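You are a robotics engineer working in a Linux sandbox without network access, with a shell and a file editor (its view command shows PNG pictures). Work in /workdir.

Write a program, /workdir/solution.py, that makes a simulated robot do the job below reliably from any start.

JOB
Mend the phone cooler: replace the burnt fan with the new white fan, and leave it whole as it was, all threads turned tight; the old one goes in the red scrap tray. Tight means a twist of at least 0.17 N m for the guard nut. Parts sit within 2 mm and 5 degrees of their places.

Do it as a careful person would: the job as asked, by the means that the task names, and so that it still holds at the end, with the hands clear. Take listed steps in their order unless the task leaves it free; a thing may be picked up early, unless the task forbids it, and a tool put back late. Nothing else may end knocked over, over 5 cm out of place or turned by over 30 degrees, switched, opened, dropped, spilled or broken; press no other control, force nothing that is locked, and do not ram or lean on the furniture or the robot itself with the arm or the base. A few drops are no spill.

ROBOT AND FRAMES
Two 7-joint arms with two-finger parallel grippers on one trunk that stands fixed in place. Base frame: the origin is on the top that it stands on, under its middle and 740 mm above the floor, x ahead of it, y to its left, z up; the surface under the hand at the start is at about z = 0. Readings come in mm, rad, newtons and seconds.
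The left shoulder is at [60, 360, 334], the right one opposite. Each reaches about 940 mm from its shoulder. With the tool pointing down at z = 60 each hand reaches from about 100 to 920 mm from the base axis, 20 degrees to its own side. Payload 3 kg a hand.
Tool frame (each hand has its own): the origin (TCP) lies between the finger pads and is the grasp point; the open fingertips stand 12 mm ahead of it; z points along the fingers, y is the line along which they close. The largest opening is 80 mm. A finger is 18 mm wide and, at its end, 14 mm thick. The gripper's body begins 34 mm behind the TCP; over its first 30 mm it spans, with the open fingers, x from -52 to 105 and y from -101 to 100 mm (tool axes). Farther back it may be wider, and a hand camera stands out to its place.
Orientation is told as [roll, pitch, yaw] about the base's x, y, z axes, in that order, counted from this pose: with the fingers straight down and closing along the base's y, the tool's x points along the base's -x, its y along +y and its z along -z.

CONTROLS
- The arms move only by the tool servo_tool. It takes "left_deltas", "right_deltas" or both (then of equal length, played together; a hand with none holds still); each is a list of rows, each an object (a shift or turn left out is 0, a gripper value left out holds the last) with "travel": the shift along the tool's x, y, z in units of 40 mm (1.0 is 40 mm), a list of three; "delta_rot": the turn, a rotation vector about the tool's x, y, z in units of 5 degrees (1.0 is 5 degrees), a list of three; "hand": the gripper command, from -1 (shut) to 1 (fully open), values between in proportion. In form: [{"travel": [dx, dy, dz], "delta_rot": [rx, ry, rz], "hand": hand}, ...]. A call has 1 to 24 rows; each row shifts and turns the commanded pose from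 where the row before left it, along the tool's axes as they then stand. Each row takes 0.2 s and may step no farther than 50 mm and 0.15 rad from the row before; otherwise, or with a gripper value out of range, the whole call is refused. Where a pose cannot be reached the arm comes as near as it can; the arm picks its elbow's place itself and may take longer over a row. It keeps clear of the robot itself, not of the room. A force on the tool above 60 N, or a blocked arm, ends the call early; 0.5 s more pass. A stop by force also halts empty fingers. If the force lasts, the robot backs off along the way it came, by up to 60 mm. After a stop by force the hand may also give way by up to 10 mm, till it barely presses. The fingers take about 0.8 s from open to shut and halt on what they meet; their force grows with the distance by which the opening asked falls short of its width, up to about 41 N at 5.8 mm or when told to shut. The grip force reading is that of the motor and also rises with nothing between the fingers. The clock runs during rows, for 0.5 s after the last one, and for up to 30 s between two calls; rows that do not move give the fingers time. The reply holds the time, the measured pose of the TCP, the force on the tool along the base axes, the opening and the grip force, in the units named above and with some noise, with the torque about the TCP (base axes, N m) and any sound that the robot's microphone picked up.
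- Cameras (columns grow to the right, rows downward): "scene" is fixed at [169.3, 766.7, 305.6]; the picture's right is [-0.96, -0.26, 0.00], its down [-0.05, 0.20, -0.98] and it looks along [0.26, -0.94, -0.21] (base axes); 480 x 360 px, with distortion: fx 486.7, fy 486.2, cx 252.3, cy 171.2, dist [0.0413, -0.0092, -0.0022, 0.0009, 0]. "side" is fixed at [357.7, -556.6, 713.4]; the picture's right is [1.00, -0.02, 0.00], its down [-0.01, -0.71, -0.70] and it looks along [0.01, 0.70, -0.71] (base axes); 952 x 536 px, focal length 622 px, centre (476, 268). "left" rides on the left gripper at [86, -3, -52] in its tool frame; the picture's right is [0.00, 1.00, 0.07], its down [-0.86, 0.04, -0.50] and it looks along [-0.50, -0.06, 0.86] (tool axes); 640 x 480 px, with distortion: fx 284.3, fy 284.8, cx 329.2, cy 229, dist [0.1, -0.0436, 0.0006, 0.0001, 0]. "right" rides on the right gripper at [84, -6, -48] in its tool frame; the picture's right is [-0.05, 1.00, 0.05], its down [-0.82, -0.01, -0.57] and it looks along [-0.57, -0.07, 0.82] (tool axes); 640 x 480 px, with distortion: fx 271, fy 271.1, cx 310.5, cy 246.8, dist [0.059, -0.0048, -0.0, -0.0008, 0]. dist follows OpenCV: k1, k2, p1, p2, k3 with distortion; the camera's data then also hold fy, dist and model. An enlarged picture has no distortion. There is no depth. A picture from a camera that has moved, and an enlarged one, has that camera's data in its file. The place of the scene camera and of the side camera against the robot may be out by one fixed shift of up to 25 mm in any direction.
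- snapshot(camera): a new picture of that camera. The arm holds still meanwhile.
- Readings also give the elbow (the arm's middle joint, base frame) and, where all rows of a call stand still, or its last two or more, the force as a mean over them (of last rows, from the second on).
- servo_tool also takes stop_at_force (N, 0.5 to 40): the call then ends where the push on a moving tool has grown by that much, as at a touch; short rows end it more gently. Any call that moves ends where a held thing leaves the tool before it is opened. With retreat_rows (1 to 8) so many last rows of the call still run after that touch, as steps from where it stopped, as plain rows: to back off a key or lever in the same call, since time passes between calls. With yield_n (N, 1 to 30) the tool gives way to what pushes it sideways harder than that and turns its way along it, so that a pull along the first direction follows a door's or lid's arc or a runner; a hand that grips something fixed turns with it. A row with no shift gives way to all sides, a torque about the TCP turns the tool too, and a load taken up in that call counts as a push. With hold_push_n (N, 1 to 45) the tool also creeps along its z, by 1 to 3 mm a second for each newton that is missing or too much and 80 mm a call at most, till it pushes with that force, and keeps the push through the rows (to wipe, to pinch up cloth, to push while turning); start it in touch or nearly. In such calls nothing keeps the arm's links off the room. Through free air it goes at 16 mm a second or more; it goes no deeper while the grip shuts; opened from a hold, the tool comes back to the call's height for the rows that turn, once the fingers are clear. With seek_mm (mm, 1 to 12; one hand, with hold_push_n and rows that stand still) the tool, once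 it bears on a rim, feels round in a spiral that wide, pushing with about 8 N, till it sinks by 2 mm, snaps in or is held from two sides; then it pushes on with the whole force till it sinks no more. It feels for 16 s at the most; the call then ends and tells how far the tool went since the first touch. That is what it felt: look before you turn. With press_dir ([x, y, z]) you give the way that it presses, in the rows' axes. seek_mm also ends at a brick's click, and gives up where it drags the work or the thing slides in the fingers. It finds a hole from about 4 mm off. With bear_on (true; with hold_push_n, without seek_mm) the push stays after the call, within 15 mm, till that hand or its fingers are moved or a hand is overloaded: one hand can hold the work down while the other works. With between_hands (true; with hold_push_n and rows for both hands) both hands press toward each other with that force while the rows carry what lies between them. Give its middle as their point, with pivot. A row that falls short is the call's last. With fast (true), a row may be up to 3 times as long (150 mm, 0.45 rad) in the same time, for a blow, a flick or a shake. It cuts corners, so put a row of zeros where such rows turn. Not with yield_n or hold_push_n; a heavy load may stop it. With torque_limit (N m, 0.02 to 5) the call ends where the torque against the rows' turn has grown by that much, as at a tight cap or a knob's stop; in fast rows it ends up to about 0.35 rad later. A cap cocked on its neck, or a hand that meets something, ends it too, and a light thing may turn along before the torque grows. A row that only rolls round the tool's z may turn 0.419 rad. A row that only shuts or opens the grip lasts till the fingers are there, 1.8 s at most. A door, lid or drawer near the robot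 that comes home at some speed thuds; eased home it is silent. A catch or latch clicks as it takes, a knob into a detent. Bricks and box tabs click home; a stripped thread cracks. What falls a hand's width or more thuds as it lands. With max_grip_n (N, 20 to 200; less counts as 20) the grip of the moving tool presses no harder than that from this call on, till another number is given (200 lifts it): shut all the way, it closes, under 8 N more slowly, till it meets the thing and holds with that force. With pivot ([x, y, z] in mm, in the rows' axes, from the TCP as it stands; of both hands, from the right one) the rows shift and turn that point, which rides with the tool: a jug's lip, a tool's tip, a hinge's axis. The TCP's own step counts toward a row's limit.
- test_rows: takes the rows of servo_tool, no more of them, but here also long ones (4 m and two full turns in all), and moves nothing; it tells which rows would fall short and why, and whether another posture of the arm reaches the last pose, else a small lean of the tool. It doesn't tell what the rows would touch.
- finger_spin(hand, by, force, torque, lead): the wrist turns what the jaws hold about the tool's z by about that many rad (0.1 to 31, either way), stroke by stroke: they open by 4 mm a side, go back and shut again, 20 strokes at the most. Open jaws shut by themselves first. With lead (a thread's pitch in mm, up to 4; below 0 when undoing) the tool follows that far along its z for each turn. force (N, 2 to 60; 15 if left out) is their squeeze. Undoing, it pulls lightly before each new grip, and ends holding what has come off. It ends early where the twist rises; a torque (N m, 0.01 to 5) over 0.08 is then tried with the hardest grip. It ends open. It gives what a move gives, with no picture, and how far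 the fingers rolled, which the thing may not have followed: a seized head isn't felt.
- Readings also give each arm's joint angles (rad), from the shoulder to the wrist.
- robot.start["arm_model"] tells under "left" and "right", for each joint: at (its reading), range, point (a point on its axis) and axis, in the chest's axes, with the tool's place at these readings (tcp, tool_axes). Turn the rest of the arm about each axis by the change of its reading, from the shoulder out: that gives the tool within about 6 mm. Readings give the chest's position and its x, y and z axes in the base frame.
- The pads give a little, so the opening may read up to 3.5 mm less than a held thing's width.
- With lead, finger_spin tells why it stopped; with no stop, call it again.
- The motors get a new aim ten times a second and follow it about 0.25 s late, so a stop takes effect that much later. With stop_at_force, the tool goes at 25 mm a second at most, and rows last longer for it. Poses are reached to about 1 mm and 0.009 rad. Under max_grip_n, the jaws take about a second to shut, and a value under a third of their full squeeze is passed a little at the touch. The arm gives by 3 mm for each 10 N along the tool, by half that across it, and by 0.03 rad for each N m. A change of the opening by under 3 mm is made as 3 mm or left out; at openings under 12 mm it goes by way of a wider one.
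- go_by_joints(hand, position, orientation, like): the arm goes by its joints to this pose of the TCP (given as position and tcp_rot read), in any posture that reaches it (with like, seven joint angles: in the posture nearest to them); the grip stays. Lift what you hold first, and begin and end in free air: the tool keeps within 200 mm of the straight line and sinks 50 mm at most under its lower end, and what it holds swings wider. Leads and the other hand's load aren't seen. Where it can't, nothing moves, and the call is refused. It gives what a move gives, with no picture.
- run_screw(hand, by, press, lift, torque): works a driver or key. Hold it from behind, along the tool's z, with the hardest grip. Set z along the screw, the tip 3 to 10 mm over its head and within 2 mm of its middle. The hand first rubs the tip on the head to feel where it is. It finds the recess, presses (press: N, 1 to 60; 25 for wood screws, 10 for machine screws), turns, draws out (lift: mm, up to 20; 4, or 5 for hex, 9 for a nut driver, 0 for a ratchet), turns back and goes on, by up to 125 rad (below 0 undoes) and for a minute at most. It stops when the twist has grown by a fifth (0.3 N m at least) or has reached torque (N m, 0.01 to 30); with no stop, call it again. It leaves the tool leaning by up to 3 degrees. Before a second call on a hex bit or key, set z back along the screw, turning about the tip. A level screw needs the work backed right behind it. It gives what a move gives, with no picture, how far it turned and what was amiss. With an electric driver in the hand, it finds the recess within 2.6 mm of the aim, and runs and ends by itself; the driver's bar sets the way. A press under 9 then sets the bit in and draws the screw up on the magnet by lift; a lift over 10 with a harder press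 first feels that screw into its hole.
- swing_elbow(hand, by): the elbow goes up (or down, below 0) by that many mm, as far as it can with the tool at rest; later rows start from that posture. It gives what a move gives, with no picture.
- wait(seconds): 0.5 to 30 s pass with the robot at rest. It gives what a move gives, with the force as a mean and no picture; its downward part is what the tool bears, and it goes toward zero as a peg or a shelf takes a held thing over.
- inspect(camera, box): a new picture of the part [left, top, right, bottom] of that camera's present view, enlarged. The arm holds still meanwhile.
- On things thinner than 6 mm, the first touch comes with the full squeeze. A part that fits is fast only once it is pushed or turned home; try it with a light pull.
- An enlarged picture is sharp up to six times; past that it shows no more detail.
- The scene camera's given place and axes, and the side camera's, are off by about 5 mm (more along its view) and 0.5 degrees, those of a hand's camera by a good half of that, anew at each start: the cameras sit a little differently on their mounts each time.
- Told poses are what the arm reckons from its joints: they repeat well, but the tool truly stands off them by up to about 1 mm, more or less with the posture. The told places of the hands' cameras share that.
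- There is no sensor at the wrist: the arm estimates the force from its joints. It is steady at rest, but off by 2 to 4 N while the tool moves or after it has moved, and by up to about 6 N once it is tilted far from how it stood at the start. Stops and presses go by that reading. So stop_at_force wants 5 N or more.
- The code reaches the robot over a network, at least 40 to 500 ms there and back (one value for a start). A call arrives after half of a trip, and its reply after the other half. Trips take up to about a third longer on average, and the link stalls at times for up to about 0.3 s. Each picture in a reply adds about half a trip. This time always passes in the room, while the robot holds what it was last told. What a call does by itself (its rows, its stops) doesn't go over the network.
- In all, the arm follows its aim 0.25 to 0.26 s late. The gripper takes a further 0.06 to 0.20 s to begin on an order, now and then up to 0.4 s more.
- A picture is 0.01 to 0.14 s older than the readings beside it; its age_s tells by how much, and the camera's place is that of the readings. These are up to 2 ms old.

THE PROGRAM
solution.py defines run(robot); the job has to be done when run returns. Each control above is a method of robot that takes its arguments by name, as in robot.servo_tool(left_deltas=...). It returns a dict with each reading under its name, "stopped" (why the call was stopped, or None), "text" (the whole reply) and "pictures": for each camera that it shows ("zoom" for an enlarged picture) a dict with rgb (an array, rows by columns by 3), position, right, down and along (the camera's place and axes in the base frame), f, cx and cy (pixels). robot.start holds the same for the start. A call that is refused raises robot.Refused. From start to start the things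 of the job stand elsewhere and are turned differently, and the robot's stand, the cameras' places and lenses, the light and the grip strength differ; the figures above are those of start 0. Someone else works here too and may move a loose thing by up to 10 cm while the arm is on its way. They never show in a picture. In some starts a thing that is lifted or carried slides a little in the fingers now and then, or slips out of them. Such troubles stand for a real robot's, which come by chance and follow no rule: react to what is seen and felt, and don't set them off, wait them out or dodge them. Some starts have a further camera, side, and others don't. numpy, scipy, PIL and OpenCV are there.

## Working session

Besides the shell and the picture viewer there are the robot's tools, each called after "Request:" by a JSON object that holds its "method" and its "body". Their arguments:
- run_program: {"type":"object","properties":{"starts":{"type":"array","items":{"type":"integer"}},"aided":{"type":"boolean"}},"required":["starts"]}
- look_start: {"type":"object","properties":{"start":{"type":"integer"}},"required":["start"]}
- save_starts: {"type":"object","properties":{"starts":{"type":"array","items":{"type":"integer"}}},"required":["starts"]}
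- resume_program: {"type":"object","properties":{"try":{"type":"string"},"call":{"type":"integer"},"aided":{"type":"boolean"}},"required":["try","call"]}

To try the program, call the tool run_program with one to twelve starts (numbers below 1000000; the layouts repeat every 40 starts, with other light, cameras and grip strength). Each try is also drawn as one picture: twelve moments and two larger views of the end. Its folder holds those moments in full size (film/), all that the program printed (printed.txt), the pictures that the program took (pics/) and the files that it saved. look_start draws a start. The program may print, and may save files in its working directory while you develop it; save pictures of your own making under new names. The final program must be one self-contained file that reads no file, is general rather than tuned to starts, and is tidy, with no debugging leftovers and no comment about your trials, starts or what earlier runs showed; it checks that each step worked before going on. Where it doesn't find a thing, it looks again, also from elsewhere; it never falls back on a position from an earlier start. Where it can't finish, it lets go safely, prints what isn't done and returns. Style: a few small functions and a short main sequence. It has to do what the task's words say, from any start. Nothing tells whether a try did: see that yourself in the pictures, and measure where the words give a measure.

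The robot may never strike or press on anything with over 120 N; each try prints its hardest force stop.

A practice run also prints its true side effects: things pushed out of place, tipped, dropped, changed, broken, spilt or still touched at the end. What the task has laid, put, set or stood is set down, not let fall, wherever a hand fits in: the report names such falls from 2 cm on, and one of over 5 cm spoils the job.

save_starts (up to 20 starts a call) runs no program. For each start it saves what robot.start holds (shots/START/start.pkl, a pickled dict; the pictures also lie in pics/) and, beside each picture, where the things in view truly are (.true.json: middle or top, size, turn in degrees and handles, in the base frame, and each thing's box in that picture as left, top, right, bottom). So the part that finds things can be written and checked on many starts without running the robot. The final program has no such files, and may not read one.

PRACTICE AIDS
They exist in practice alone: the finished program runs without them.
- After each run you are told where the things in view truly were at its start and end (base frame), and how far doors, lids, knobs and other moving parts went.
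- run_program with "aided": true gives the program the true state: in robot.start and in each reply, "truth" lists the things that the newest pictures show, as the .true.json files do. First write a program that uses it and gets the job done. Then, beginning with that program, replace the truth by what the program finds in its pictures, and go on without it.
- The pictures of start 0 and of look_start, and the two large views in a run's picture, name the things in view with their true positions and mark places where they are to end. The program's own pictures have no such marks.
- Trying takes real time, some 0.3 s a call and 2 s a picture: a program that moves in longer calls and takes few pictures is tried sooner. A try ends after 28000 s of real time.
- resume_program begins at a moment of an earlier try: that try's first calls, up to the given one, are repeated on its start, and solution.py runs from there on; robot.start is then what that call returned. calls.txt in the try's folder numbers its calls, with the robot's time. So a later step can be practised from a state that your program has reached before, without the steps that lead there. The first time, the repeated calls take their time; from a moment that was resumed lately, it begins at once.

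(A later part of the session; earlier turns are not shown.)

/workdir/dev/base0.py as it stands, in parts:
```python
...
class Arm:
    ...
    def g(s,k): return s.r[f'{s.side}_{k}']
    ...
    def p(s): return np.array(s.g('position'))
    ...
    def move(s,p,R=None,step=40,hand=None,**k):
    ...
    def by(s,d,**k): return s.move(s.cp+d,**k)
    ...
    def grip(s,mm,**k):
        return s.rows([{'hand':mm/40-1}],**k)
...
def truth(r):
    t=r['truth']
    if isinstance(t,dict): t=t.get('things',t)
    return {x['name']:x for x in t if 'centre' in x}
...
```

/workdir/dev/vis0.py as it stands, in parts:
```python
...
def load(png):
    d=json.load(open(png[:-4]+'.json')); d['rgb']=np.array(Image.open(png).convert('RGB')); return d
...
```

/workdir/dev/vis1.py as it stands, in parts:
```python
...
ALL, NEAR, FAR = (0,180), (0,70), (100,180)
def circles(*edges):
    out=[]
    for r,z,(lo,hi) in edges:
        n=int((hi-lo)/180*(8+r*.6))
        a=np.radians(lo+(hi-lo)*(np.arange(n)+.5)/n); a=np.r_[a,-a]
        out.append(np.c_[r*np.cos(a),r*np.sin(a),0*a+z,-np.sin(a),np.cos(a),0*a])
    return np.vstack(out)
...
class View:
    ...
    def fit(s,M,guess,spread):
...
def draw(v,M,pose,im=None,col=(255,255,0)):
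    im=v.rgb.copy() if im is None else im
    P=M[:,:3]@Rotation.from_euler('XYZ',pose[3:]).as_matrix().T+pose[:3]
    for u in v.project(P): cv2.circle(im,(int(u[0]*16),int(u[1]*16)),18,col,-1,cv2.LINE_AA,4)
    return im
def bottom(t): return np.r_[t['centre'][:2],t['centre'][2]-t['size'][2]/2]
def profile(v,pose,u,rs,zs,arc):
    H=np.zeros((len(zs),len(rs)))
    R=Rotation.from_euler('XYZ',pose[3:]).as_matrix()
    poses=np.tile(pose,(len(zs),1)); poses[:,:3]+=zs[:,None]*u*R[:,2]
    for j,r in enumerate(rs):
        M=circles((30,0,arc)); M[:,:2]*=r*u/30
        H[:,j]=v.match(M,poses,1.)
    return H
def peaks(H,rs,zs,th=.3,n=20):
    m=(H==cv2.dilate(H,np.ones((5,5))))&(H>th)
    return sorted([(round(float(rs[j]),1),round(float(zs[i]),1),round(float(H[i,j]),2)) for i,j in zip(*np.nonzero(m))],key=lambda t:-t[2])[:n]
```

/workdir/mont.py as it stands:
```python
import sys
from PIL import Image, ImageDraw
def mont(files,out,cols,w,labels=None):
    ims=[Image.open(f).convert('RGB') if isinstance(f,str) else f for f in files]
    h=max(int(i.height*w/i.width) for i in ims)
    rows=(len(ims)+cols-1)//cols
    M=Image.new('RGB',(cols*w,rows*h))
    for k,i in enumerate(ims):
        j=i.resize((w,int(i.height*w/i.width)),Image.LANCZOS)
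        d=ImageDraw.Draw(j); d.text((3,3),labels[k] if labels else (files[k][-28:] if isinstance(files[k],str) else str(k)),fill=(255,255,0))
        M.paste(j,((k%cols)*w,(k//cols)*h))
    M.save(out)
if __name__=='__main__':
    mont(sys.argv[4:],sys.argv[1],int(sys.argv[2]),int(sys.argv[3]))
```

```bash
cd /workdir && cat > dev/t4.py <<'E'
import sys; sys.path.insert(0,'dev')
from vis1 import *
from PIL import Image
np.set_printoptions(precision=2,suppress=True,linewidth=170)
COVER=circles((29,30.3,ALL),(28.4,31,ALL),(27.0,31,ALL),(29,23.5,NEAR),(29,.6,NEAR))
ims=[]
for s in (4,7,11,15):
    D=pickle.load(open(f'runs/020_start{s}/data.pkl','rb'))
    C=[d for d in D if d['tag'] in('cooler','take:fan guard')][:5]; T=C[0]['T']
    fits=[]
    for d in C:
        v=View(d['pic']); x,sc=v.fit(COVER,bottom(T['fan shroud']),[12,12,12,0,0,0]); fits.append((v,x))
    print(s)
    for name,rs,zs,arc,sel in (('near',np.arange(25,30,.1),np.arange(-2,33,.1),NEAR,fits),('far',np.arange(25,30,.1),np.arange(22,33,.1),FAR,fits),('all',np.arange(25,30,.1),np.arange(28,33,.1),ALL,fits),('hub',np.arange(1,10,.1),np.arange(28,42,.1),ALL,fits[4:]),('nut',np.arange(2,13,.1),np.arange(40,46,.1),ALL,fits[:4])):
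        H=sum(profile(v,x,1,rs,zs,arc) for v,x in sel)/len(sel)
        print('  ',name,peaks(H,rs,zs,.3,9))
    if s in (4,15): ims.append(np.hstack([draw(*fits[k][:1],COVER,fits[k][1]) for k in (0,1,4)]))
Image.fromarray((255*(np.vstack(ims)/255)**.6).astype(np.uint8)).save('v/m.png')
E
python dev/t4.py
```

```text
4
   near [(29.2, 24.1, 0.65), (27.0, 31.1, 0.61), (29.1, 0.5, 0.58), (29.2, 0.8, 0.58), (26.4, 30.1, 0.51), (29.0, 30.4, 0.5), (28.3, -1.6, 0.49), (27.5, 20.8, 0.46), (27.7, 21.2, 0.46)]
   far [(28.7, 30.6, 0.81), (26.3, 30.5, 0.71), (26.1, 32.9, 0.55), (27.0, 31.0, 0.52), (25.3, 32.4, 0.5)]
   all [(29.0, 30.3, 0.67), (26.5, 30.3, 0.59), (28.4, 31.0, 0.58), (27.0, 31.0, 0.55), (27.3, 29.3, 0.45), (27.0, 32.1, 0.42), (28.5, 28.1, 0.31)]
   hub [(2.1, 39.3, 0.52), (8.1, 30.5, 0.41), (2.9, 30.5, 0.38)]
   nut [(3.3, 42.9, 0.62), (12.1, 43.0, 0.6), (11.4, 43.6, 0.54), (3.9, 43.6, 0.52)]
7
   near [(29.1, 23.8, 0.63), (29.0, 0.5, 0.62), (29.1, 0.8, 0.62), (27.0, 31.0, 0.58), (29.0, 30.3, 0.55), (26.4, 30.1, 0.53), (28.4, 31.0, 0.48), (28.0, -1.9, 0.46), (29.1, 20.6, 0.45)]
   far [(28.7, 30.6, 0.81), (26.3, 30.5, 0.77), (27.0, 31.0, 0.55), (26.1, 32.9, 0.51), (29.7, 28.8, 0.5), (25.3, 32.5, 0.46), (29.9, 27.5, 0.41), (26.3, 23.8, 0.34)]
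   all [(29.0, 30.3, 0.69), (26.5, 30.2, 0.62), (28.4, 31.0, 0.59), (27.0, 31.0, 0.55), (27.4, 29.3, 0.41), (27.0, 32.2, 0.38), (27.4, 31.8, 0.36), (26.4, 32.6, 0.36), (28.1, 28.8, 0.32)]
   hub [(2.0, 39.2, 0.62), (8.0, 30.4, 0.44), (3.0, 30.5, 0.39), (7.5, 31.1, 0.35), (4.0, 31.1, 0.33), (3.9, 31.5, 0.33), (3.1, 29.9, 0.3)]
   nut [(12.1, 42.5, 0.64), (3.4, 42.3, 0.63), (11.4, 43.1, 0.6), (4.0, 43.0, 0.56), (12.2, 44.0, 0.36), (3.2, 43.8, 0.31), (11.6, 44.6, 0.31)]
11
   near [(29.1, 23.8, 0.64), (27.0, 31.1, 0.63), (28.9, 0.4, 0.57), (26.3, 29.9, 0.56), (29.0, 30.3, 0.54), (29.1, 20.7, 0.42), (28.3, 30.7, 0.42), (27.0, 19.8, 0.41), (28.9, 31.8, 0.4)]
   far [(28.6, 30.8, 0.79), (26.3, 30.5, 0.78), (27.1, 30.9, 0.57), (29.8, 28.7, 0.52), (25.2, 32.6, 0.5), (27.8, 29.1, 0.49), (26.1, 32.9, 0.49), (29.9, 27.7, 0.37), (26.2, 23.9, 0.35)]
   all [(29.0, 30.3, 0.68), (26.5, 30.2, 0.63), (27.0, 31.0, 0.6), (28.4, 31.0, 0.55), (27.5, 29.3, 0.38), (27.4, 31.8, 0.38), (27.0, 32.2, 0.38), (26.5, 32.5, 0.37), (26.0, 31.9, 0.35)]
   hub [(2.0, 39.0, 0.66), (8.0, 30.3, 0.43), (3.1, 30.5, 0.42), (3.1, 37.5, 0.32), (7.5, 31.1, 0.31)]
   nut [(12.1, 42.3, 0.67), (3.3, 42.2, 0.65), (11.4, 42.9, 0.53), (4.0, 42.9, 0.5), (12.3, 43.9, 0.34), (12.9, 43.4, 0.31)]
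15
   near [(29.2, 24.1, 0.61), (27.0, 31.3, 0.6), (29.1, 0.4, 0.58), (29.2, 0.8, 0.58), (29.0, 30.5, 0.54), (26.4, 30.3, 0.53), (28.3, 30.9, 0.48), (28.8, 32.0, 0.44), (29.3, 21.2, 0.43)]
   far [(28.9, 30.4, 0.81), (26.5, 30.2, 0.76), (27.1, 30.9, 0.57), (28.1, 28.7, 0.52), (26.1, 32.9, 0.5), (29.9, 28.4, 0.46), (25.3, 32.5, 0.46), (26.3, 23.7, 0.35), (29.9, 27.2, 0.35)]
   all [(29.0, 30.3, 0.69), (26.4, 30.3, 0.62), (27.0, 31.0, 0.56), (28.4, 31.0, 0.53), (27.4, 29.3, 0.4), (28.0, 28.7, 0.35), (26.2, 32.8, 0.35), (25.8, 32.0, 0.31)]
   hub [(2.0, 39.1, 0.66), (8.0, 30.4, 0.46), (3.1, 30.6, 0.41), (7.5, 31.2, 0.36), (3.1, 37.6, 0.31)]
   nut [(3.4, 42.3, 0.67), (12.0, 42.5, 0.66), (11.3, 43.1, 0.6), (4.0, 43.1, 0.52)]
```

View /workdir/v/m.png

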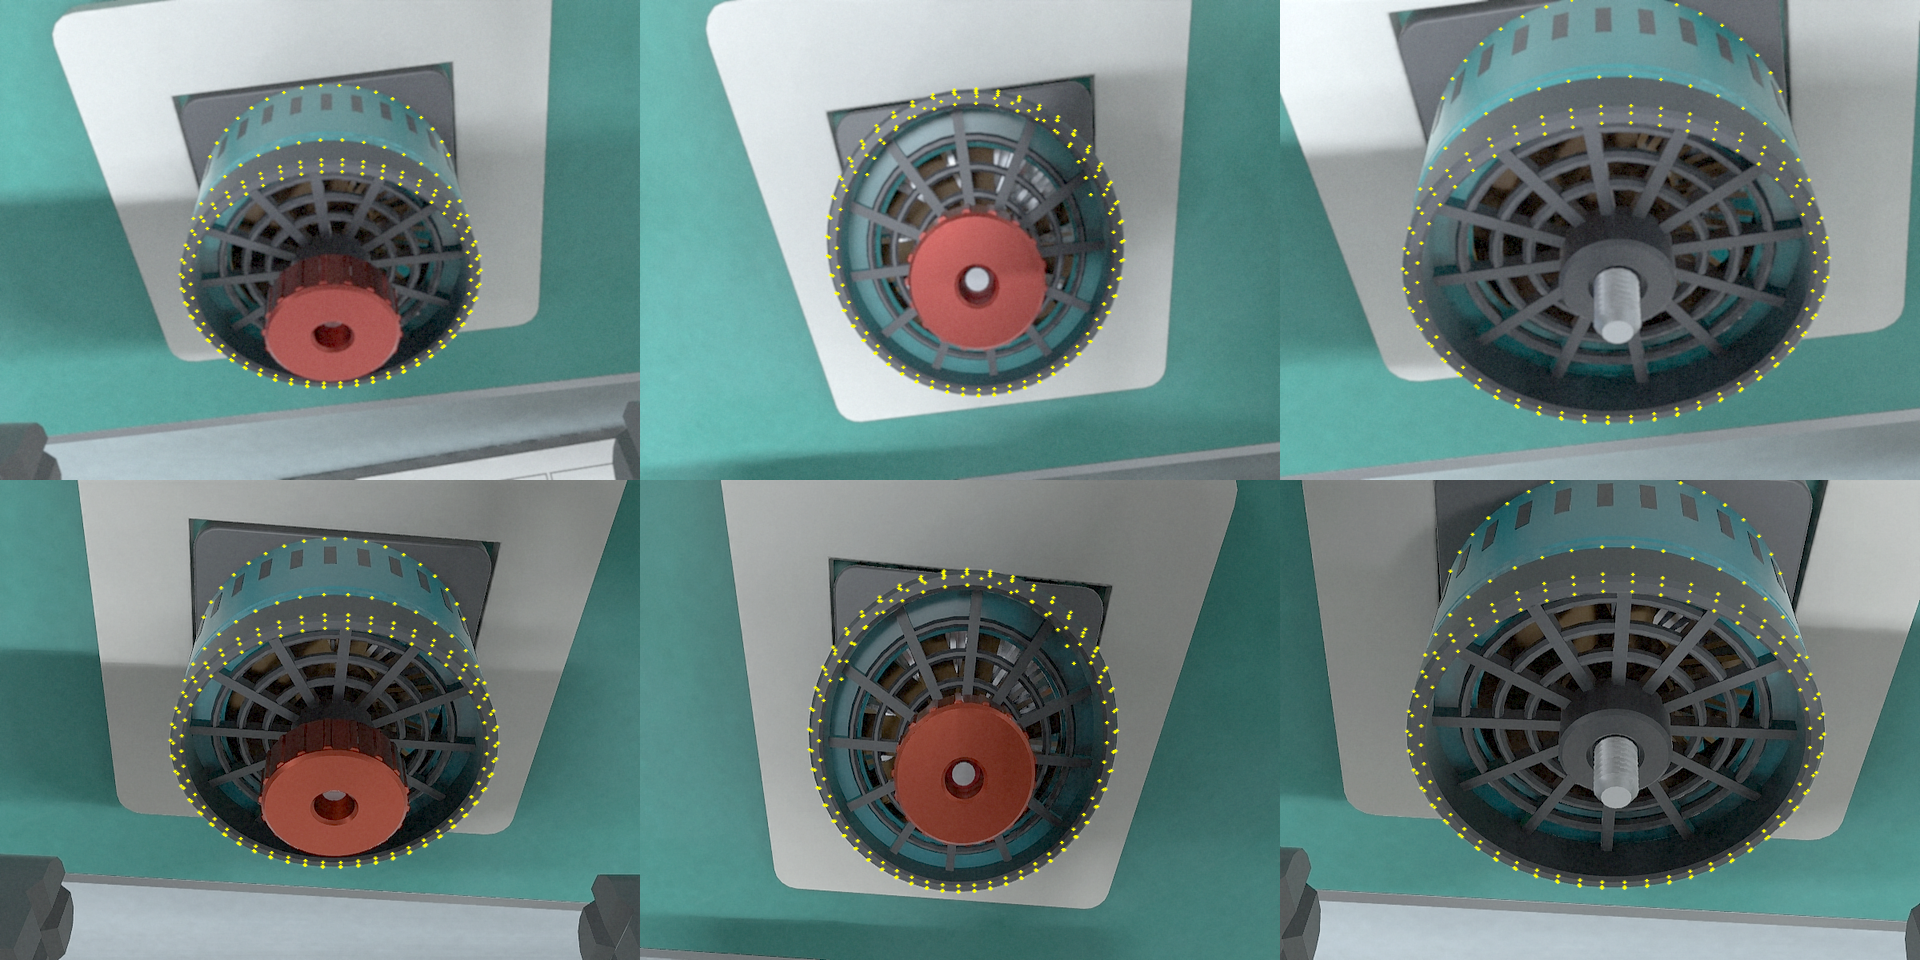

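```bash
cd /workdir && cat > dev/t5.py <<'E'
import sys; sys.path.insert(0,'dev')
from vis1 import *
from PIL import Image
np.set_printoptions(precision=2,suppress=True,linewidth=170)
FAN=circles((23.5,8.5,ALL),(22,8.5,ALL),(23.5,.5,NEAR),(8,8.3,ALL),(4,9,ALL),(3.3,8.3,ALL))
SINK=circles((8,16.3,ALL),(4,17,ALL),(2,45,ALL),(2,45,ALL),(25,10.5,NEAR))
NUT=circles((12,11.3,ALL),(11.3,12,ALL),(4,12,ALL),(3.3,11.3,ALL))
ims=[]
for s,tag,name,M in ((8,'take:white fan','white fan',FAN),(8,'put:burnt fan','burnt fan',FAN),(7,'take:white fan','white fan',FAN),(17,'held:white fan','white fan',FAN),(8,'bare:cooler foot','cooler foot',SINK),(8,'take:guard nut','guard nut',NUT)):
    D=pickle.load(open(f'runs/020_start{s}/data.pkl','rb'))
    d=[d for d in D if d['tag']==tag][0]; T=d['T']
    u=T['fan guard']['size'][0]/58
    v=View(d['pic']); x,sc=v.fit(M*u,bottom(T[name]),[8,8,8,0,0,0]); print(s,tag,x,sc)
    for nm,rs,zs,arc in ((('near',np.arange(1,25,.1),np.arange(-1,13,.1),NEAR),('far',np.arange(1,25,.1),np.arange(-1,13,.1),FAR),('all',np.arange(1,25,.1),np.arange(-1,13,.1),ALL)) if M is not SINK else (('all',np.arange(1,10,.1),np.arange(14,19,.1),ALL),('near',np.arange(22,29,.1),np.arange(5,18,.1),(0,100)),('top',np.arange(1,4,.1),np.arange(43,47,.1),ALL))):
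        print('   ',nm,peaks(profile(v,x,u,rs,zs,arc),rs,zs,.3,12))
    ims.append(draw(v,M*u,x))
Image.fromarray((255*(np.vstack([np.hstack(ims[:3]),np.hstack(ims[3:])])/255)**.7).astype(np.uint8)).save('v/m.png')
E
python dev/t5.py
```

```text
8 take:white fan [ 356.93 -210.67    0.64    0.      0.      3.12] 0.5808369
    near [(3.4, 8.3, 0.83), (23.5, 0.8, 0.8), (23.5, 8.4, 0.77), (22.0, 8.5, 0.75), (8.4, 9.0, 0.62), (9.2, 8.6, 0.57), (22.5, 9.2, 0.54), (22.8, 7.3, 0.52), (1.2, 5.9, 0.51), (23.0, 8.9, 0.51), (23.3, -0.4, 0.44), (21.4, 5.3, 0.43)]
    far [(23.5, 8.5, 0.83), (3.4, 8.4, 0.78), (21.9, 8.5, 0.73), (9.0, 8.4, 0.65), (4.1, 8.9, 0.62), (22.1, 9.8, 0.59), (2.2, 9.7, 0.51), (20.5, 11.1, 0.51), (1.8, 10.1, 0.5), (21.1, 10.6, 0.5), (22.5, 8.9, 0.48), (2.1, 7.6, 0.46)]
    all [(23.6, 8.5, 0.77), (3.4, 8.4, 0.76), (22.0, 8.4, 0.72), (9.0, 8.4, 0.59), (8.4, 9.0, 0.56), (4.0, 9.1, 0.56), (23.0, 9.0, 0.55), (22.6, 9.4, 0.51), (22.4, 9.0, 0.48), (22.9, 7.5, 0.46), (2.4, 7.1, 0.44), (22.4, 8.0, 0.44)]
8 put:burnt fan [353.46 183.57   4.63   0.     0.     3.11] 0.5438165
    near [(3.5, 8.5, 0.86), (23.6, 8.6, 0.77), (23.3, -0.1, 0.69), (21.9, 8.3, 0.69), (8.9, 8.2, 0.66), (23.0, 9.0, 0.65), (22.5, 9.2, 0.61), (8.4, 9.0, 0.56), (24.2, 1.4, 0.51), (24.7, 2.2, 0.47), (21.4, 5.3, 0.46), (23.2, 10.2, 0.46)]
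    far [(22.0, 8.4, 0.79), (3.5, 8.3, 0.72), (9.0, 8.4, 0.69), (22.5, 9.0, 0.63), (4.0, 9.1, 0.59), (24.0, 7.7, 0.57), (20.8, 10.4, 0.46), (24.8, 6.0, 0.44), (24.1, 6.6, 0.44), (19.8, 11.3, 0.43), (19.8, 10.4, 0.42), (1.4, 11.7, 0.42)]
    all [(3.4, 8.4, 0.76), (22.0, 8.4, 0.73), (9.0, 8.4, 0.64), (23.5, 8.4, 0.6), (4.0, 9.1, 0.57), (22.4, 9.1, 0.55), (8.4, 9.0, 0.54), (23.0, 9.0, 0.51), (22.4, 8.0, 0.49), (2.7, 7.5, 0.46), (22.9, 7.5, 0.43), (23.2, -0.3, 0.34)]
7 take:white fan [ 389.25 -178.22   10.18    0.      0.      3.12] 0.5939044
    near [(3.4, 8.3, 0.84), (23.5, 0.8, 0.82), (22.0, 8.5, 0.77), (23.6, 8.5, 0.77), (8.4, 8.9, 0.69), (9.2, 8.6, 0.54), (1.1, 5.9, 0.52), (23.0, 8.8, 0.5), (22.2, 6.4, 0.46), (23.3, 10.4, 0.46), (23.7, 10.9, 0.46), (23.2, -0.5, 0.45)]
    far [(23.4, 8.7, 0.85), (22.0, 8.4, 0.78), (3.4, 8.4, 0.76), (9.0, 8.4, 0.67), (4.1, 8.9, 0.64), (20.5, 11.2, 0.54), (1.8, 10.0, 0.52), (19.2, 12.2, 0.47), (1.9, 7.9, 0.46), (22.4, 9.0, 0.43), (20.1, 10.1, 0.43), (18.3, 12.9, 0.42)]
    all [(23.6, 8.5, 0.79), (3.4, 8.4, 0.78), (22.0, 8.4, 0.7), (4.0, 9.1, 0.6), (23.1, 9.0, 0.58), (9.0, 8.4, 0.57), (8.4, 9.0, 0.53), (22.6, 9.4, 0.52), (23.0, 7.5, 0.47), (22.4, 9.0, 0.46), (2.5, 7.3, 0.43), (22.4, 8.0, 0.41)]
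17 held:white fan [330.96  45.71  60.58   0.     0.     3.13] 0.4399387
    near [(3.5, 8.5, 0.75), (23.6, 0.8, 0.68), (8.4, 8.9, 0.65), (1.1, 6.8, 0.52), (22.0, 8.4, 0.52), (1.7, 7.2, 0.48), (1.0, 3.4, 0.39), (1.1, 12.1, 0.38), (23.2, 9.6, 0.36), (9.1, 8.4, 0.35), (1.4, 2.5, 0.34), (5.4, 9.9, 0.34)]
    far [(3.3, 8.4, 0.67), (8.8, 8.7, 0.66), (23.5, 8.5, 0.65), (23.1, 8.8, 0.63), (4.0, 9.0, 0.63), (22.2, 9.3, 0.61), (22.2, 8.3, 0.59), (21.6, 8.7, 0.58), (20.6, 10.2, 0.55), (24.6, 8.0, 0.5), (19.1, 11.0, 0.48), (23.2, 7.7, 0.47)]
    all [(3.4, 8.4, 0.68), (8.5, 8.9, 0.55), (22.0, 8.4, 0.53), (4.1, 8.9, 0.52), (22.6, 9.0, 0.5), (9.1, 8.4, 0.46), (23.7, 8.4, 0.45), (23.1, 8.8, 0.43), (23.0, 0.1, 0.32), (23.1, 7.8, 0.32), (23.6, 0.8, 0.31)]
8 bare:cooler foot [333.77  -1.25   0.47   0.     0.     3.11] 0.30923274
    all [(3.8, 16.3, 0.43), (3.0, 15.2, 0.32)]
    near [(25.1, 10.8, 0.47), (25.8, 5.0, 0.46), (26.3, 6.3, 0.46), (24.4, 9.3, 0.45), (25.6, 12.0, 0.44), (25.9, 8.3, 0.43), (26.1, 8.8, 0.43), (26.3, 9.2, 0.43), (28.1, 12.7, 0.41), (27.8, 12.2, 0.4), (27.6, 11.9, 0.39), (25.3, 6.9, 0.38)]
    top [(1.9, 45.0, 0.43)]
8 take:guard nut [238.03  89.58   1.32   0.     0.     3.12] 0.68108624
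    near [(3.4, 11.4, 0.78), (4.0, 12.1, 0.76), (11.3, 11.9, 0.69), (11.9, 11.3, 0.67), (11.8, 3.3, 0.56), (12.6, 12.2, 0.52), (12.3, 4.0, 0.48), (1.0, 8.9, 0.45), (11.2, 2.4, 0.44), (1.3, 9.2, 0.44), (1.2, -0.9, 0.41), (1.0, 0.4, 0.39)]
    far [(3.3, 11.4, 0.82), (4.0, 11.9, 0.77), (11.3, 12.0, 0.76), (14.1, 9.5, 0.31)]
    all [(3.3, 11.3, 0.77), (3.9, 12.0, 0.73), (11.3, 12.0, 0.71), (12.0, 11.4, 0.63), (12.4, 11.0, 0.39), (11.8, 3.3, 0.31)]
```

View /workdir/v/m.png

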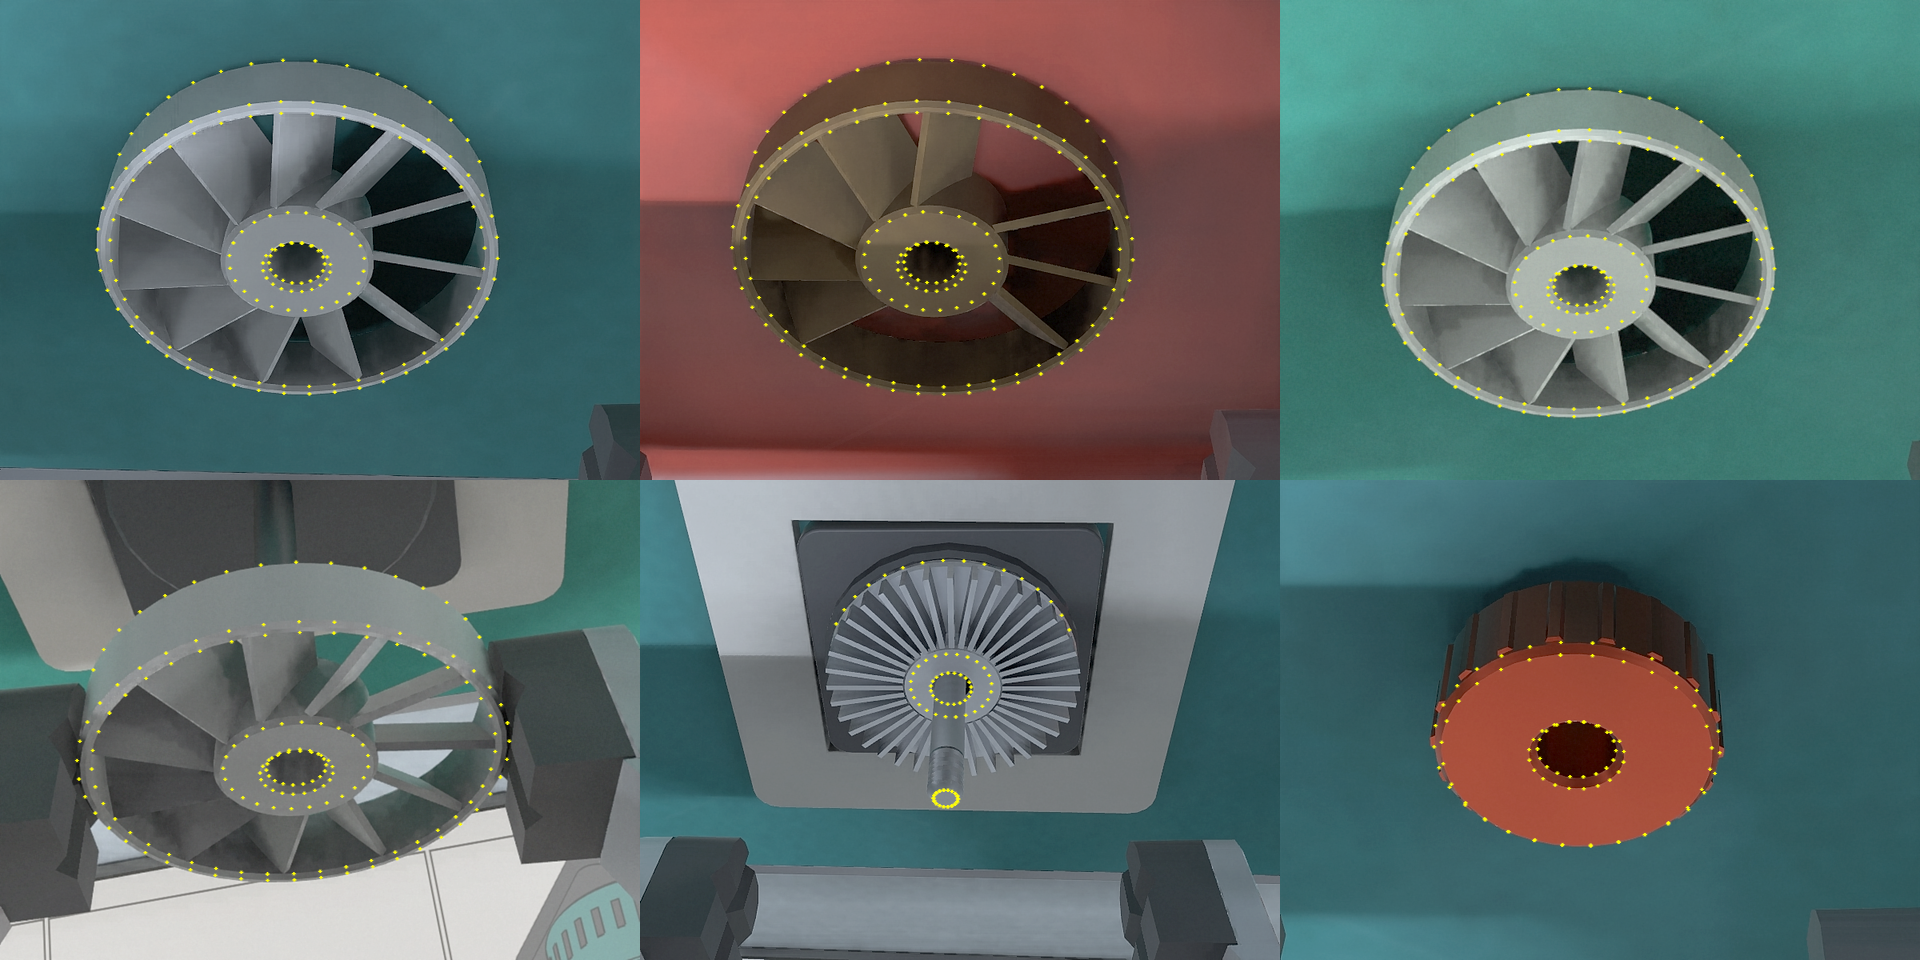

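```bash
cd /workdir && grep -n "" runs/020_start4/calls.txt | sed -n 108,128p | cut -c1-150; cat > dev/lay.py <<'E'
import json,glob,numpy as np
for s in range(40):
    th={}
    for f in glob.glob(f'shots/{s}/pics/*.true.json'):
        for t in json.load(open(f))['things']:
            if 'centre' in t and 'size' in t: th[t['name']]=t
    c=np.array(th['cooler foot']['centre'][:2]); P=th['repair pallet']; L=th.get('phone cooler leaflet'); B=th.get('parts bin')
    W=np.array(th['white fan']['centre'][:2]) if 'white fan' in th else c*np.nan
    T=th['red scrap tray']
    print(s,c,'W',W-c,'tray',np.array(T['centre'][:2])-c,T['size'],T['yaw'],'pal',P['yaw'],'leaf',L and (np.array(L['centre'][:2])-c,L['size'],L['yaw']))
E
python dev/lay.py | sed 's/array//g; s/\.0//g; s/\.\([] ,]\)/\1/g; s/  */ /g'
```

```text
108:108 150.6 s servo_tool
109:109 152.9 s servo_tool
110:110 153.2 s inspect
111:111 154.4 s servo_tool
112:112 154.7 s inspect
113:113 155.8 s servo_tool
114:114 158.3 s servo_tool
115:115 159.2 s servo_tool
116:116 159.5 s inspect
117:117 161.5 s servo_tool
118:118 163.6 s servo_tool
119:119 165.2 s servo_tool
120:120 166.8 s servo_tool
121:121 167.8 s servo_tool
122:122 168.0 s inspect
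123:123 169.3 s servo_tool
124:124 170.9 s servo_tool
125:125 171.8 s servo_tool
126:126 172.8 s servo_tool
127:127 173.1 s snapshot
128:128 173.6 s inspectTraceback (most recent call last):
  File "/workdir/dev/lay.py", line 7, in <module>
    c=np.array(th['cooler foot']['centre'][:2]); P=th['repair pallet']; L=th.get('phone cooler leaflet'); B=th.get('parts bin')
                                                   ~~^^^^^^^^^^^^^^^^^
KeyError: 'repair pallet'
```

```bash
cd /workdir && sed -i "s/P=th\['repair pallet'\]/P=th.get('repair pallet',{'yaw':None})/; s/T=th\['red scrap tray'\]/T=th.get('red scrap tray',dict(centre=[0,0],size=0,yaw=0))/" dev/lay.py && python dev/lay.py | sed 's/array//g; s/\.0//g; s/\.\([] ,]\)/\1/g; s/  */ /g'
cat dev/base0.py > solution.py; cat >> solution.py <<'E'
def run(robot):
    a=Arm(robot,'left'); T=truth(a.r); g=T['fan guard']; c=g['centre']; print(g['foot_top_z'])
    for z in (48,47,46,45,44):
        a.move([c[0],c[1],z],step=8); a.grip(0); p=a.p[2]; o=a.g('opening'); a.by([0,0,5],step=2); T=truth(a.r)
        print(z,p,o,[T[n]['foot_top_z'] for n in ('fan guard','fan shroud','cooler foot')])
        a.by([0,0,-5],step=2); a.grip(66)
E
```

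```text
0 [355 72] W [ 56 -288] tray [ 15 146] [110, 110, 28] -170 pal None leaf (([256, 50]), [420, 193, 265], -91)
1 [257 40] W [ -19 -215] tray [ 15 210] [108, 108, 28] -79 pal -95 leaf (([256, 67]), [420, 193, 265], -95)
2 [369 161] W [ -79 -430] tray [50 97] [106, 106, 26] 70 pal -97 leaf (([ 236, -124]), [420, 193, 265], -91)
3 [328 1] W [ -5 -189] tray [ -7 215] [115, 115, 28] -14 pal -90 leaf (([252, 91]), [420, 193, 265], -86)Traceback (most recent call last):
  File "/workdir/dev/lay.py", line 7, in <module>
    c=np.array(th['cooler foot']['centre'][:2]); P=th.get('repair pallet',{'yaw':None}); L=th.get('phone cooler leaflet'); B=th.get('parts bin')
               ~~^^^^^^^^^^^^^^^
KeyError: 'cooler foot'
```

Request:
{"method": "resume_program", "body": {"try": "020_start4", "call": 126, "aided": true}}

```text
start 4: the program ran to its end; ended at 207 s after 25 calls; force stops 0; side effects: none; picture: runs/021_start4/film.png
truly, at the start (base frame, mm): white fan middle [356.0, -173.0, 7.0], turned 151.0 degrees; fan shroud middle [338.0, -3.0, 19.0], turned -84.0 degrees; fan guard middle [338.0, -3.0, 33.0], turned -84.0 degrees; guard nut middle [338.0, -3.0, 43.0], turned -174.0 degrees; burnt fan middle [338.0, -3.0, 23.0], turned -84.0 degrees; red scrap tray top [331.0, 196.0, 7.0], turned 96.0 degrees; phone cooler leaflet middle [541.0, 80.0, 124.0], turned -79.0 degrees; parts bin middle [592.0, -391.0, 59.0], turned -65.0 degrees; red scrap tray middle [331.0, 196.0, 16.0], turned 96.0 degrees
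truly, at the end (base frame, mm): white fan middle [356.0, -172.0, 7.0], turned 151.0 degrees; fan shroud middle [338.0, -3.0, 19.0], turned -79.0 degrees; fan guard middle [338.0, -3.0, 33.0], turned -79.0 degrees; guard nut middle [243.0, 87.0, 8.0], turned -161.0 degrees; burnt fan middle [338.0, -3.0, 23.0], turned -84.0 degrees; red scrap tray top [331.0, 196.0, 7.0], turned 96.0 degrees; cooler foot middle [338.0, -3.0, 24.0], turned -84.0 degrees; repair pallet middle [311.0, -6.0, 0.0], turned -84.0 degrees; red scrap tray middle [331.0, 196.0, 16.0], turned 96.0 degrees; phone cooler leaflet middle [541.0, 80.0, 124.0], turned -79.0 degrees; parts bin middle [592.0, -391.0, 59.0], turned -65.0 degrees; parts bin middle [648.0, -588.0, 59.0], turned -77.0 degrees
[30.0, 37.0]
48 47.7 51.4 [[35.0, 42.0], [13.0, 35.0], [3.0, 45.0]]
47 46.5 51.4 [[35.0, 42.0], [14.0, 35.0], [3.0, 45.0]]
46 45.3 51.4 [[35.0, 42.0], [14.0, 35.0], [3.0, 45.0]]
45 44.8 51.5 [[35.0, 42.0], [8.0, 30.0], [3.0, 45.0]]
44 43.6 51.5 [[35.0, 42.0], [8.0, 30.0], [3.0, 45.0]]
```

```bash
cd /workdir && cat dev/base0.py > solution.py; cat >> solution.py <<'E'
def run(robot):
    a=Arm(robot,'left'); T=truth(a.r); g=T['fan guard']; c=g['centre']; print(g)
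    def say(tag):
        T=truth(a.r)
        print(tag,a.r['t'],a.p,a.g('ft_force'),[(T[n]['centre'],T[n]['yaw']) for n in ('fan guard','fan shroud')],(a.r['stopped'] or '')[:20],[l for l in a.r['text'].split('\n') if not l.startswith(('left','right','chest','t:','stopped'))] or '')
    for z in (48,47,46,45):
        a.move([c[0],c[1],z],step=8); a.grip(0); say('grip'); a.by([0,0,5],step=2); say('up')
        a.by([0,0,-5],step=2); say('down'); a.grip(66); say('open')
    for F in (8,16,28):
        a.move([c[0],c[1],44],step=8); a.grip(0); a.by([0,0,-12],step=1,stop_at_force=F); say('press%d'%F); a.move([c[0],c[1],49],step=2); say('up'); a.move([c[0],c[1],44],step=2); a.grip(66)
E
```

```text
(no output)
```

Request:
{"method": "resume_program", "body": {"try": "020_start4", "call": 126, "aided": true}}

```text
start 4: the program ran to its end; ended at 227 s after 38 calls; force stops 0; side effects: none; picture: runs/022_start4/film.png
truly, at the start (base frame, mm): white fan middle [356.0, -173.0, 7.0], turned 151.0 degrees; fan shroud middle [338.0, -3.0, 19.0], turned -84.0 degrees; fan guard middle [338.0, -3.0, 33.0], turned -84.0 degrees; guard nut middle [338.0, -3.0, 43.0], turned -174.0 degrees; burnt fan middle [338.0, -3.0, 23.0], turned -84.0 degrees; red scrap tray top [331.0, 196.0, 7.0], turned 96.0 degrees; phone cooler leaflet middle [541.0, 80.0, 124.0], turned -79.0 degrees; parts bin middle [592.0, -391.0, 59.0], turned -65.0 degrees; red scrap tray middle [331.0, 196.0, 16.0], turned 96.0 degrees
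truly, at the end (base frame, mm): heat sink middle [337.0, -2.0, 15.0], turned -84.0 degrees; white fan middle [356.0, -173.0, 7.0], turned 151.0 degrees; fan shroud middle [338.0, -2.0, 19.0], turned -79.0 degrees; fan guard middle [338.0, -2.0, 33.0], turned -79.0 degrees; guard nut middle [243.0, 87.0, 8.0], turned -161.0 degrees; burnt fan middle [337.0, -2.0, 23.0], turned -84.0 degrees; red scrap tray top [331.0, 196.0, 7.0], turned 96.0 degrees; cooler foot middle [338.0, -2.0, 24.0], turned -84.0 degrees; repair pallet middle [311.0, -6.0, 0.0], turned -84.0 degrees; red scrap tray middle [331.0, 196.0, 16.0], turned 96.0 degrees; phone cooler leaflet middle [541.0, 80.0, 124.0], turned -79.0 degrees; parts bin middle [592.0, -391.0, 59.0], turned -65.0 degrees; parts bin middle [648.0, -588.0, 59.0], turned -77.0 degrees
, 37.0]}
grip 176.1 [338.1  -3.5  47.7] [-0.5, 1.0, 0.4] [([338.0, -3.0, 33.0], -79.0), ([338.0, -3.0, 19.0], -79.0)]  
up 177.5 [338.1  -2.7  53.2] [-0.6, 1.1, 0.1] [([338.0, -3.0, 39.0], -79.0), ([338.0, -2.0, 24.0], -79.0)]  
down 178.9 [337.8  -2.8  47.6] [1.7, 0.8, 1.9] [([338.0, -3.0, 33.0], -79.0), ([338.0, -2.0, 19.0], -79.0)]  
open 180.1 [337.9  -2.8  47.6] [1.9, 0.8, 2.1] [([338.0, -3.0, 33.0], -79.0), ([338.0, -2.0, 19.0], -79.0)]  
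grip 182.9 [338.   -2.8  46.5] [1.0, 0.1, 1.2] [([338.0, -3.0, 33.0], -79.0), ([338.0, -2.0, 19.0], -79.0)]  
up 184.3 [337.7  -3.1  51.9] [2.0, 2.1, -0.3] [([338.0, -3.0, 39.0], -79.0), ([338.0, -3.0, 24.0], -79.0)]  
down 185.7 [338.2  -2.6  46.5] [-1.0, 1.5, -0.4] [([338.0, -2.0, 33.0], -79.0), ([338.0, -2.0, 19.0], -79.0)]  
open 186.9 [338.2  -2.7  46.6] [-1.2, 1.2, -0.2] [([338.0, -3.0, 33.0], -79.0), ([338.0, -2.0, 19.0], -79.0)]  
grip 189.6 [337.4  -2.9  45.3] [1.7, 0.0, 0.0] [([338.0, -3.0, 33.0], -79.0), ([337.0, -3.0, 19.0], -79.0)]  
up 190.9 [337.3  -2.8  50.9] [0.1, -0.2, -1.0] [([338.0, -3.0, 39.0], -79.0), ([337.0, -2.0, 24.0], -79.0)]  
down 192.3 [337.7  -2.7  46.2] [2.2, 1.0, -0.1] [([338.0, -2.0, 34.0], -79.0), ([338.0, -2.0, 20.0], -79.0)]  
open 193.5 [337.6  -2.7  46. ] [2.1, 1.2, 0.1] [([338.0, -2.0, 33.0], -79.0), ([338.0, -2.0, 19.0], -79.0)]  
grip 196.2 [337.7  -2.7  44.8] [0.2, 1.8, 1.1] [([338.0, -2.0, 33.0], -79.0), ([338.0, -2.0, 19.0], -79.0)]  
up 197.6 [337.8  -3.6  50. ] [0.5, 0.2, -0.6] [([338.0, -3.0, 39.0], -79.0), ([338.0, -3.0, 19.0], -79.0)]  
down 198.9 [337.7  -3.3  44.8] [-0.2, 1.0, 0.5] [([338.0, -3.0, 33.0], -79.0), ([338.0, -3.0, 19.0], -79.0)]  
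open 200.1 [337.7  -3.3  44.8] [-0.5, 1.2, 0.7] [([338.0, -3.0, 33.0], -79.0), ([338.0, -3.0, 19.0], -79.0)]  
press8 204.7 [338.1  -3.7  43.5] [0.7, 3.0, 1.3] [([338.0, -3.0, 33.0], -79.0), ([338.0, -3.0, 19.0], -79.0)] stopped in row 5 (le 
up 206.1 [337.8  -2.2  48.5] [0.4, -0.5, 0.3] [([338.0, -2.0, 38.0], -79.0), ([338.0, -1.0, 24.0], -79.0)]  
press16 213.5 [338.2  -3.2  43.7] [0.5, 1.6, 2.7] [([338.0, -3.0, 33.0], -79.0), ([338.0, -2.0, 19.0], -79.0)] stopped in row 7 (le 
up 214.9 [337.9  -2.   49.3] [1.7, 0.5, 1.2] [([338.0, -2.0, 39.0], -79.0), ([338.0, -1.0, 24.0], -79.0)]  
press28 223.2 [337.8  -2.6  44.1] [-0.4, -0.4, 2.7] [([338.0, -3.0, 33.0], -79.0), ([338.0, -2.0, 19.0], -79.0)] stopped in row 11 (l 
up 224.6 [337.9  -2.3  49.4] [-0.5, 1.0, 0.0] [([338.0, -2.0, 38.0], -79.0), ([338.0, -2.0, 24.0], -79.0)]
```

```bash
cd /workdir && python mont.py v/m.png 8 230 $(for s in $(seq 0 39); do echo shots/$s/pics/000_left.png; done); sed -i "s/    c=np.array(th\['cooler foot'\]/    th.setdefault('cooler foot',th.get('guard nut'))\n    c=np.array(th['cooler foot']/; s/,L\['size'\]//; s/,T\['size'\],/,/" dev/lay.py;  python dev/lay.py | sed 's/array//g; s/\.0//g; s/\.\([] ,]\)/\1/g; s/  */ /g; s/[()]//g'
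```

```text
0 [355 72] W [ 56 -288] tray [ 15 146] -170 pal None leaf [256, 50], -91
1 [257 40] W [ -19 -215] tray [ 15 210] -79 pal -95 leaf [256, 67], -95
2 [369 161] W [ -79 -430] tray [50 97] 70 pal -97 leaf [ 236, -124], -91
3 [328 1] W [ -5 -189] tray [ -7 215] -14 pal -90 leaf [252, 91], -86
4 [338 -3] W [ 18 -170] tray [ -7 199] 96 pal None leaf [203, 83], -79
5 [266 153] W [ 25 -386] tray [ 32 102] 89 pal -90 leaf [ 244, -124], -96
6 [327 9] W [ 20 -184] tray [ -2 182] 81 pal -89 leaf [206, -7], -88
7 [361 -22] W [ 29 -154] tray [ -9 205] 97 pal -83 leaf [233, -45], -81
8 [335 2] W [ 24 -210] tray [ 21 185] -88 pal -91 leaf [242, -49], -92
9 [283 131] W [ 13 -368] tray [ 57 125] 89 pal -92 leaf [282, -52], -92
10 [314 279] W [ 98 -383] tray [ 24 131] -2 pal -85 leaf [251, -42], -92
11 [356 -3] W [ 25 -185] tray [ 29 211] 173 pal -92 leaf [252, -22], -90
12 [341 49] W [ 32 -207] tray [ 19 190] 94 pal None leaf [249, 37], -87
13 [277 -29] W [ -2 -213] tray [ 28 207] 179 pal -93 leaf [218, -64], -87
14 [292 153] W [ 29 -184] tray [ -6 200] 2 pal None leaf [232, 109], -81
15 [356 100] W [ 3 -181] tray [ 20 249] 75 pal -92 leaf [241, 64], -84
16 [292 -22] W [ -20 -191] tray [ 15 196] -8 pal None leaf [237, -7], -89
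17 [326 46] W [ 3 -202] tray [ 15 192] -6 pal -86 leaf [233, 40], -83
18 [370 54] W [ 2 -191] tray [ 23 202] 100 pal -95 leaf [207, -91], -94
19 [343 24] W [ -19 -193] tray [ 20 187] 78 pal -92 leaf [251, -12], -89
20 [326 -35] W [ -14 -179] tray [ 9 198] 90 pal -92 leaf [247, 18], -88
21 [347 -20] W [ 7 -213] tray [ 2 219] 126 pal -88 leaf [221, 93], -91
22 [357 4] W [ 15 -172] tray [ 1 190] 101 pal None leaf [218, 104], -80
23 [328 -29] W [ -11 -175] tray [ 33 197] -66 pal None leaf [272, 90], -93
24 [336 88] W [ 28 -205] tray [-10 217] -172 pal None leaf [220, 116], -90
25 [322 5] W [ 32 -188] tray [-13 207] 139 pal -85 leaf [229, 12], -92
26 [300 82] W [ -1 -180] tray [ 21 219] 98 pal -96 leaf [214, -45], -94
27 [326 -16] W [ -22 -178] tray [ 33 221] 79 pal None leaf [194, -64], -95
28 [357 -64] W [ -4 -196] tray [ 46 212] 74 pal -97 leaf [202, -41], -100
29 [335 92] W [ -21 -217] tray [ 28 209] 83 pal -94 leaf [258, 42], -94
30 [345 11] W [ -23 -221] tray [ 47 203] 90 pal -97 leaf [252, 83], -89
31 [268 -16] W [ 0 -179] tray [ 37 218] 89 pal -92 leaf [237, -5], -84
32 [366 35] W [ -2 -194] tray [ 13 210] 100 pal -96 leaf [230, -30], -86
33 [362 4] W [ 27 -206] tray [-14 213] -107 pal -85 leaf [241, 74], -86
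34 [344 88] W [ 5 -203] tray [ 28 176] 0 pal -92 leaf [235, -26], -96
35 [350 175] W [ -10 -428] tray [ 52 103] 78 pal -95 leaf [288, -98], -95
36 [258 47] W [ 4 -191] tray [ 25 215] 58 pal -96 leaf [208, -52], -98
37 [296 12] W [ 7 -177] tray [ 28 206] 86 pal None leaf [245, 54], -83
38 [321 42] W [ 11 -243] tray [ -5 198] -7 pal -85 leaf [204, 102], -83
39 [331 40] W [ -9 -205] tray [ 32 202] 90 pal -94 leaf [226, -28], -99
```

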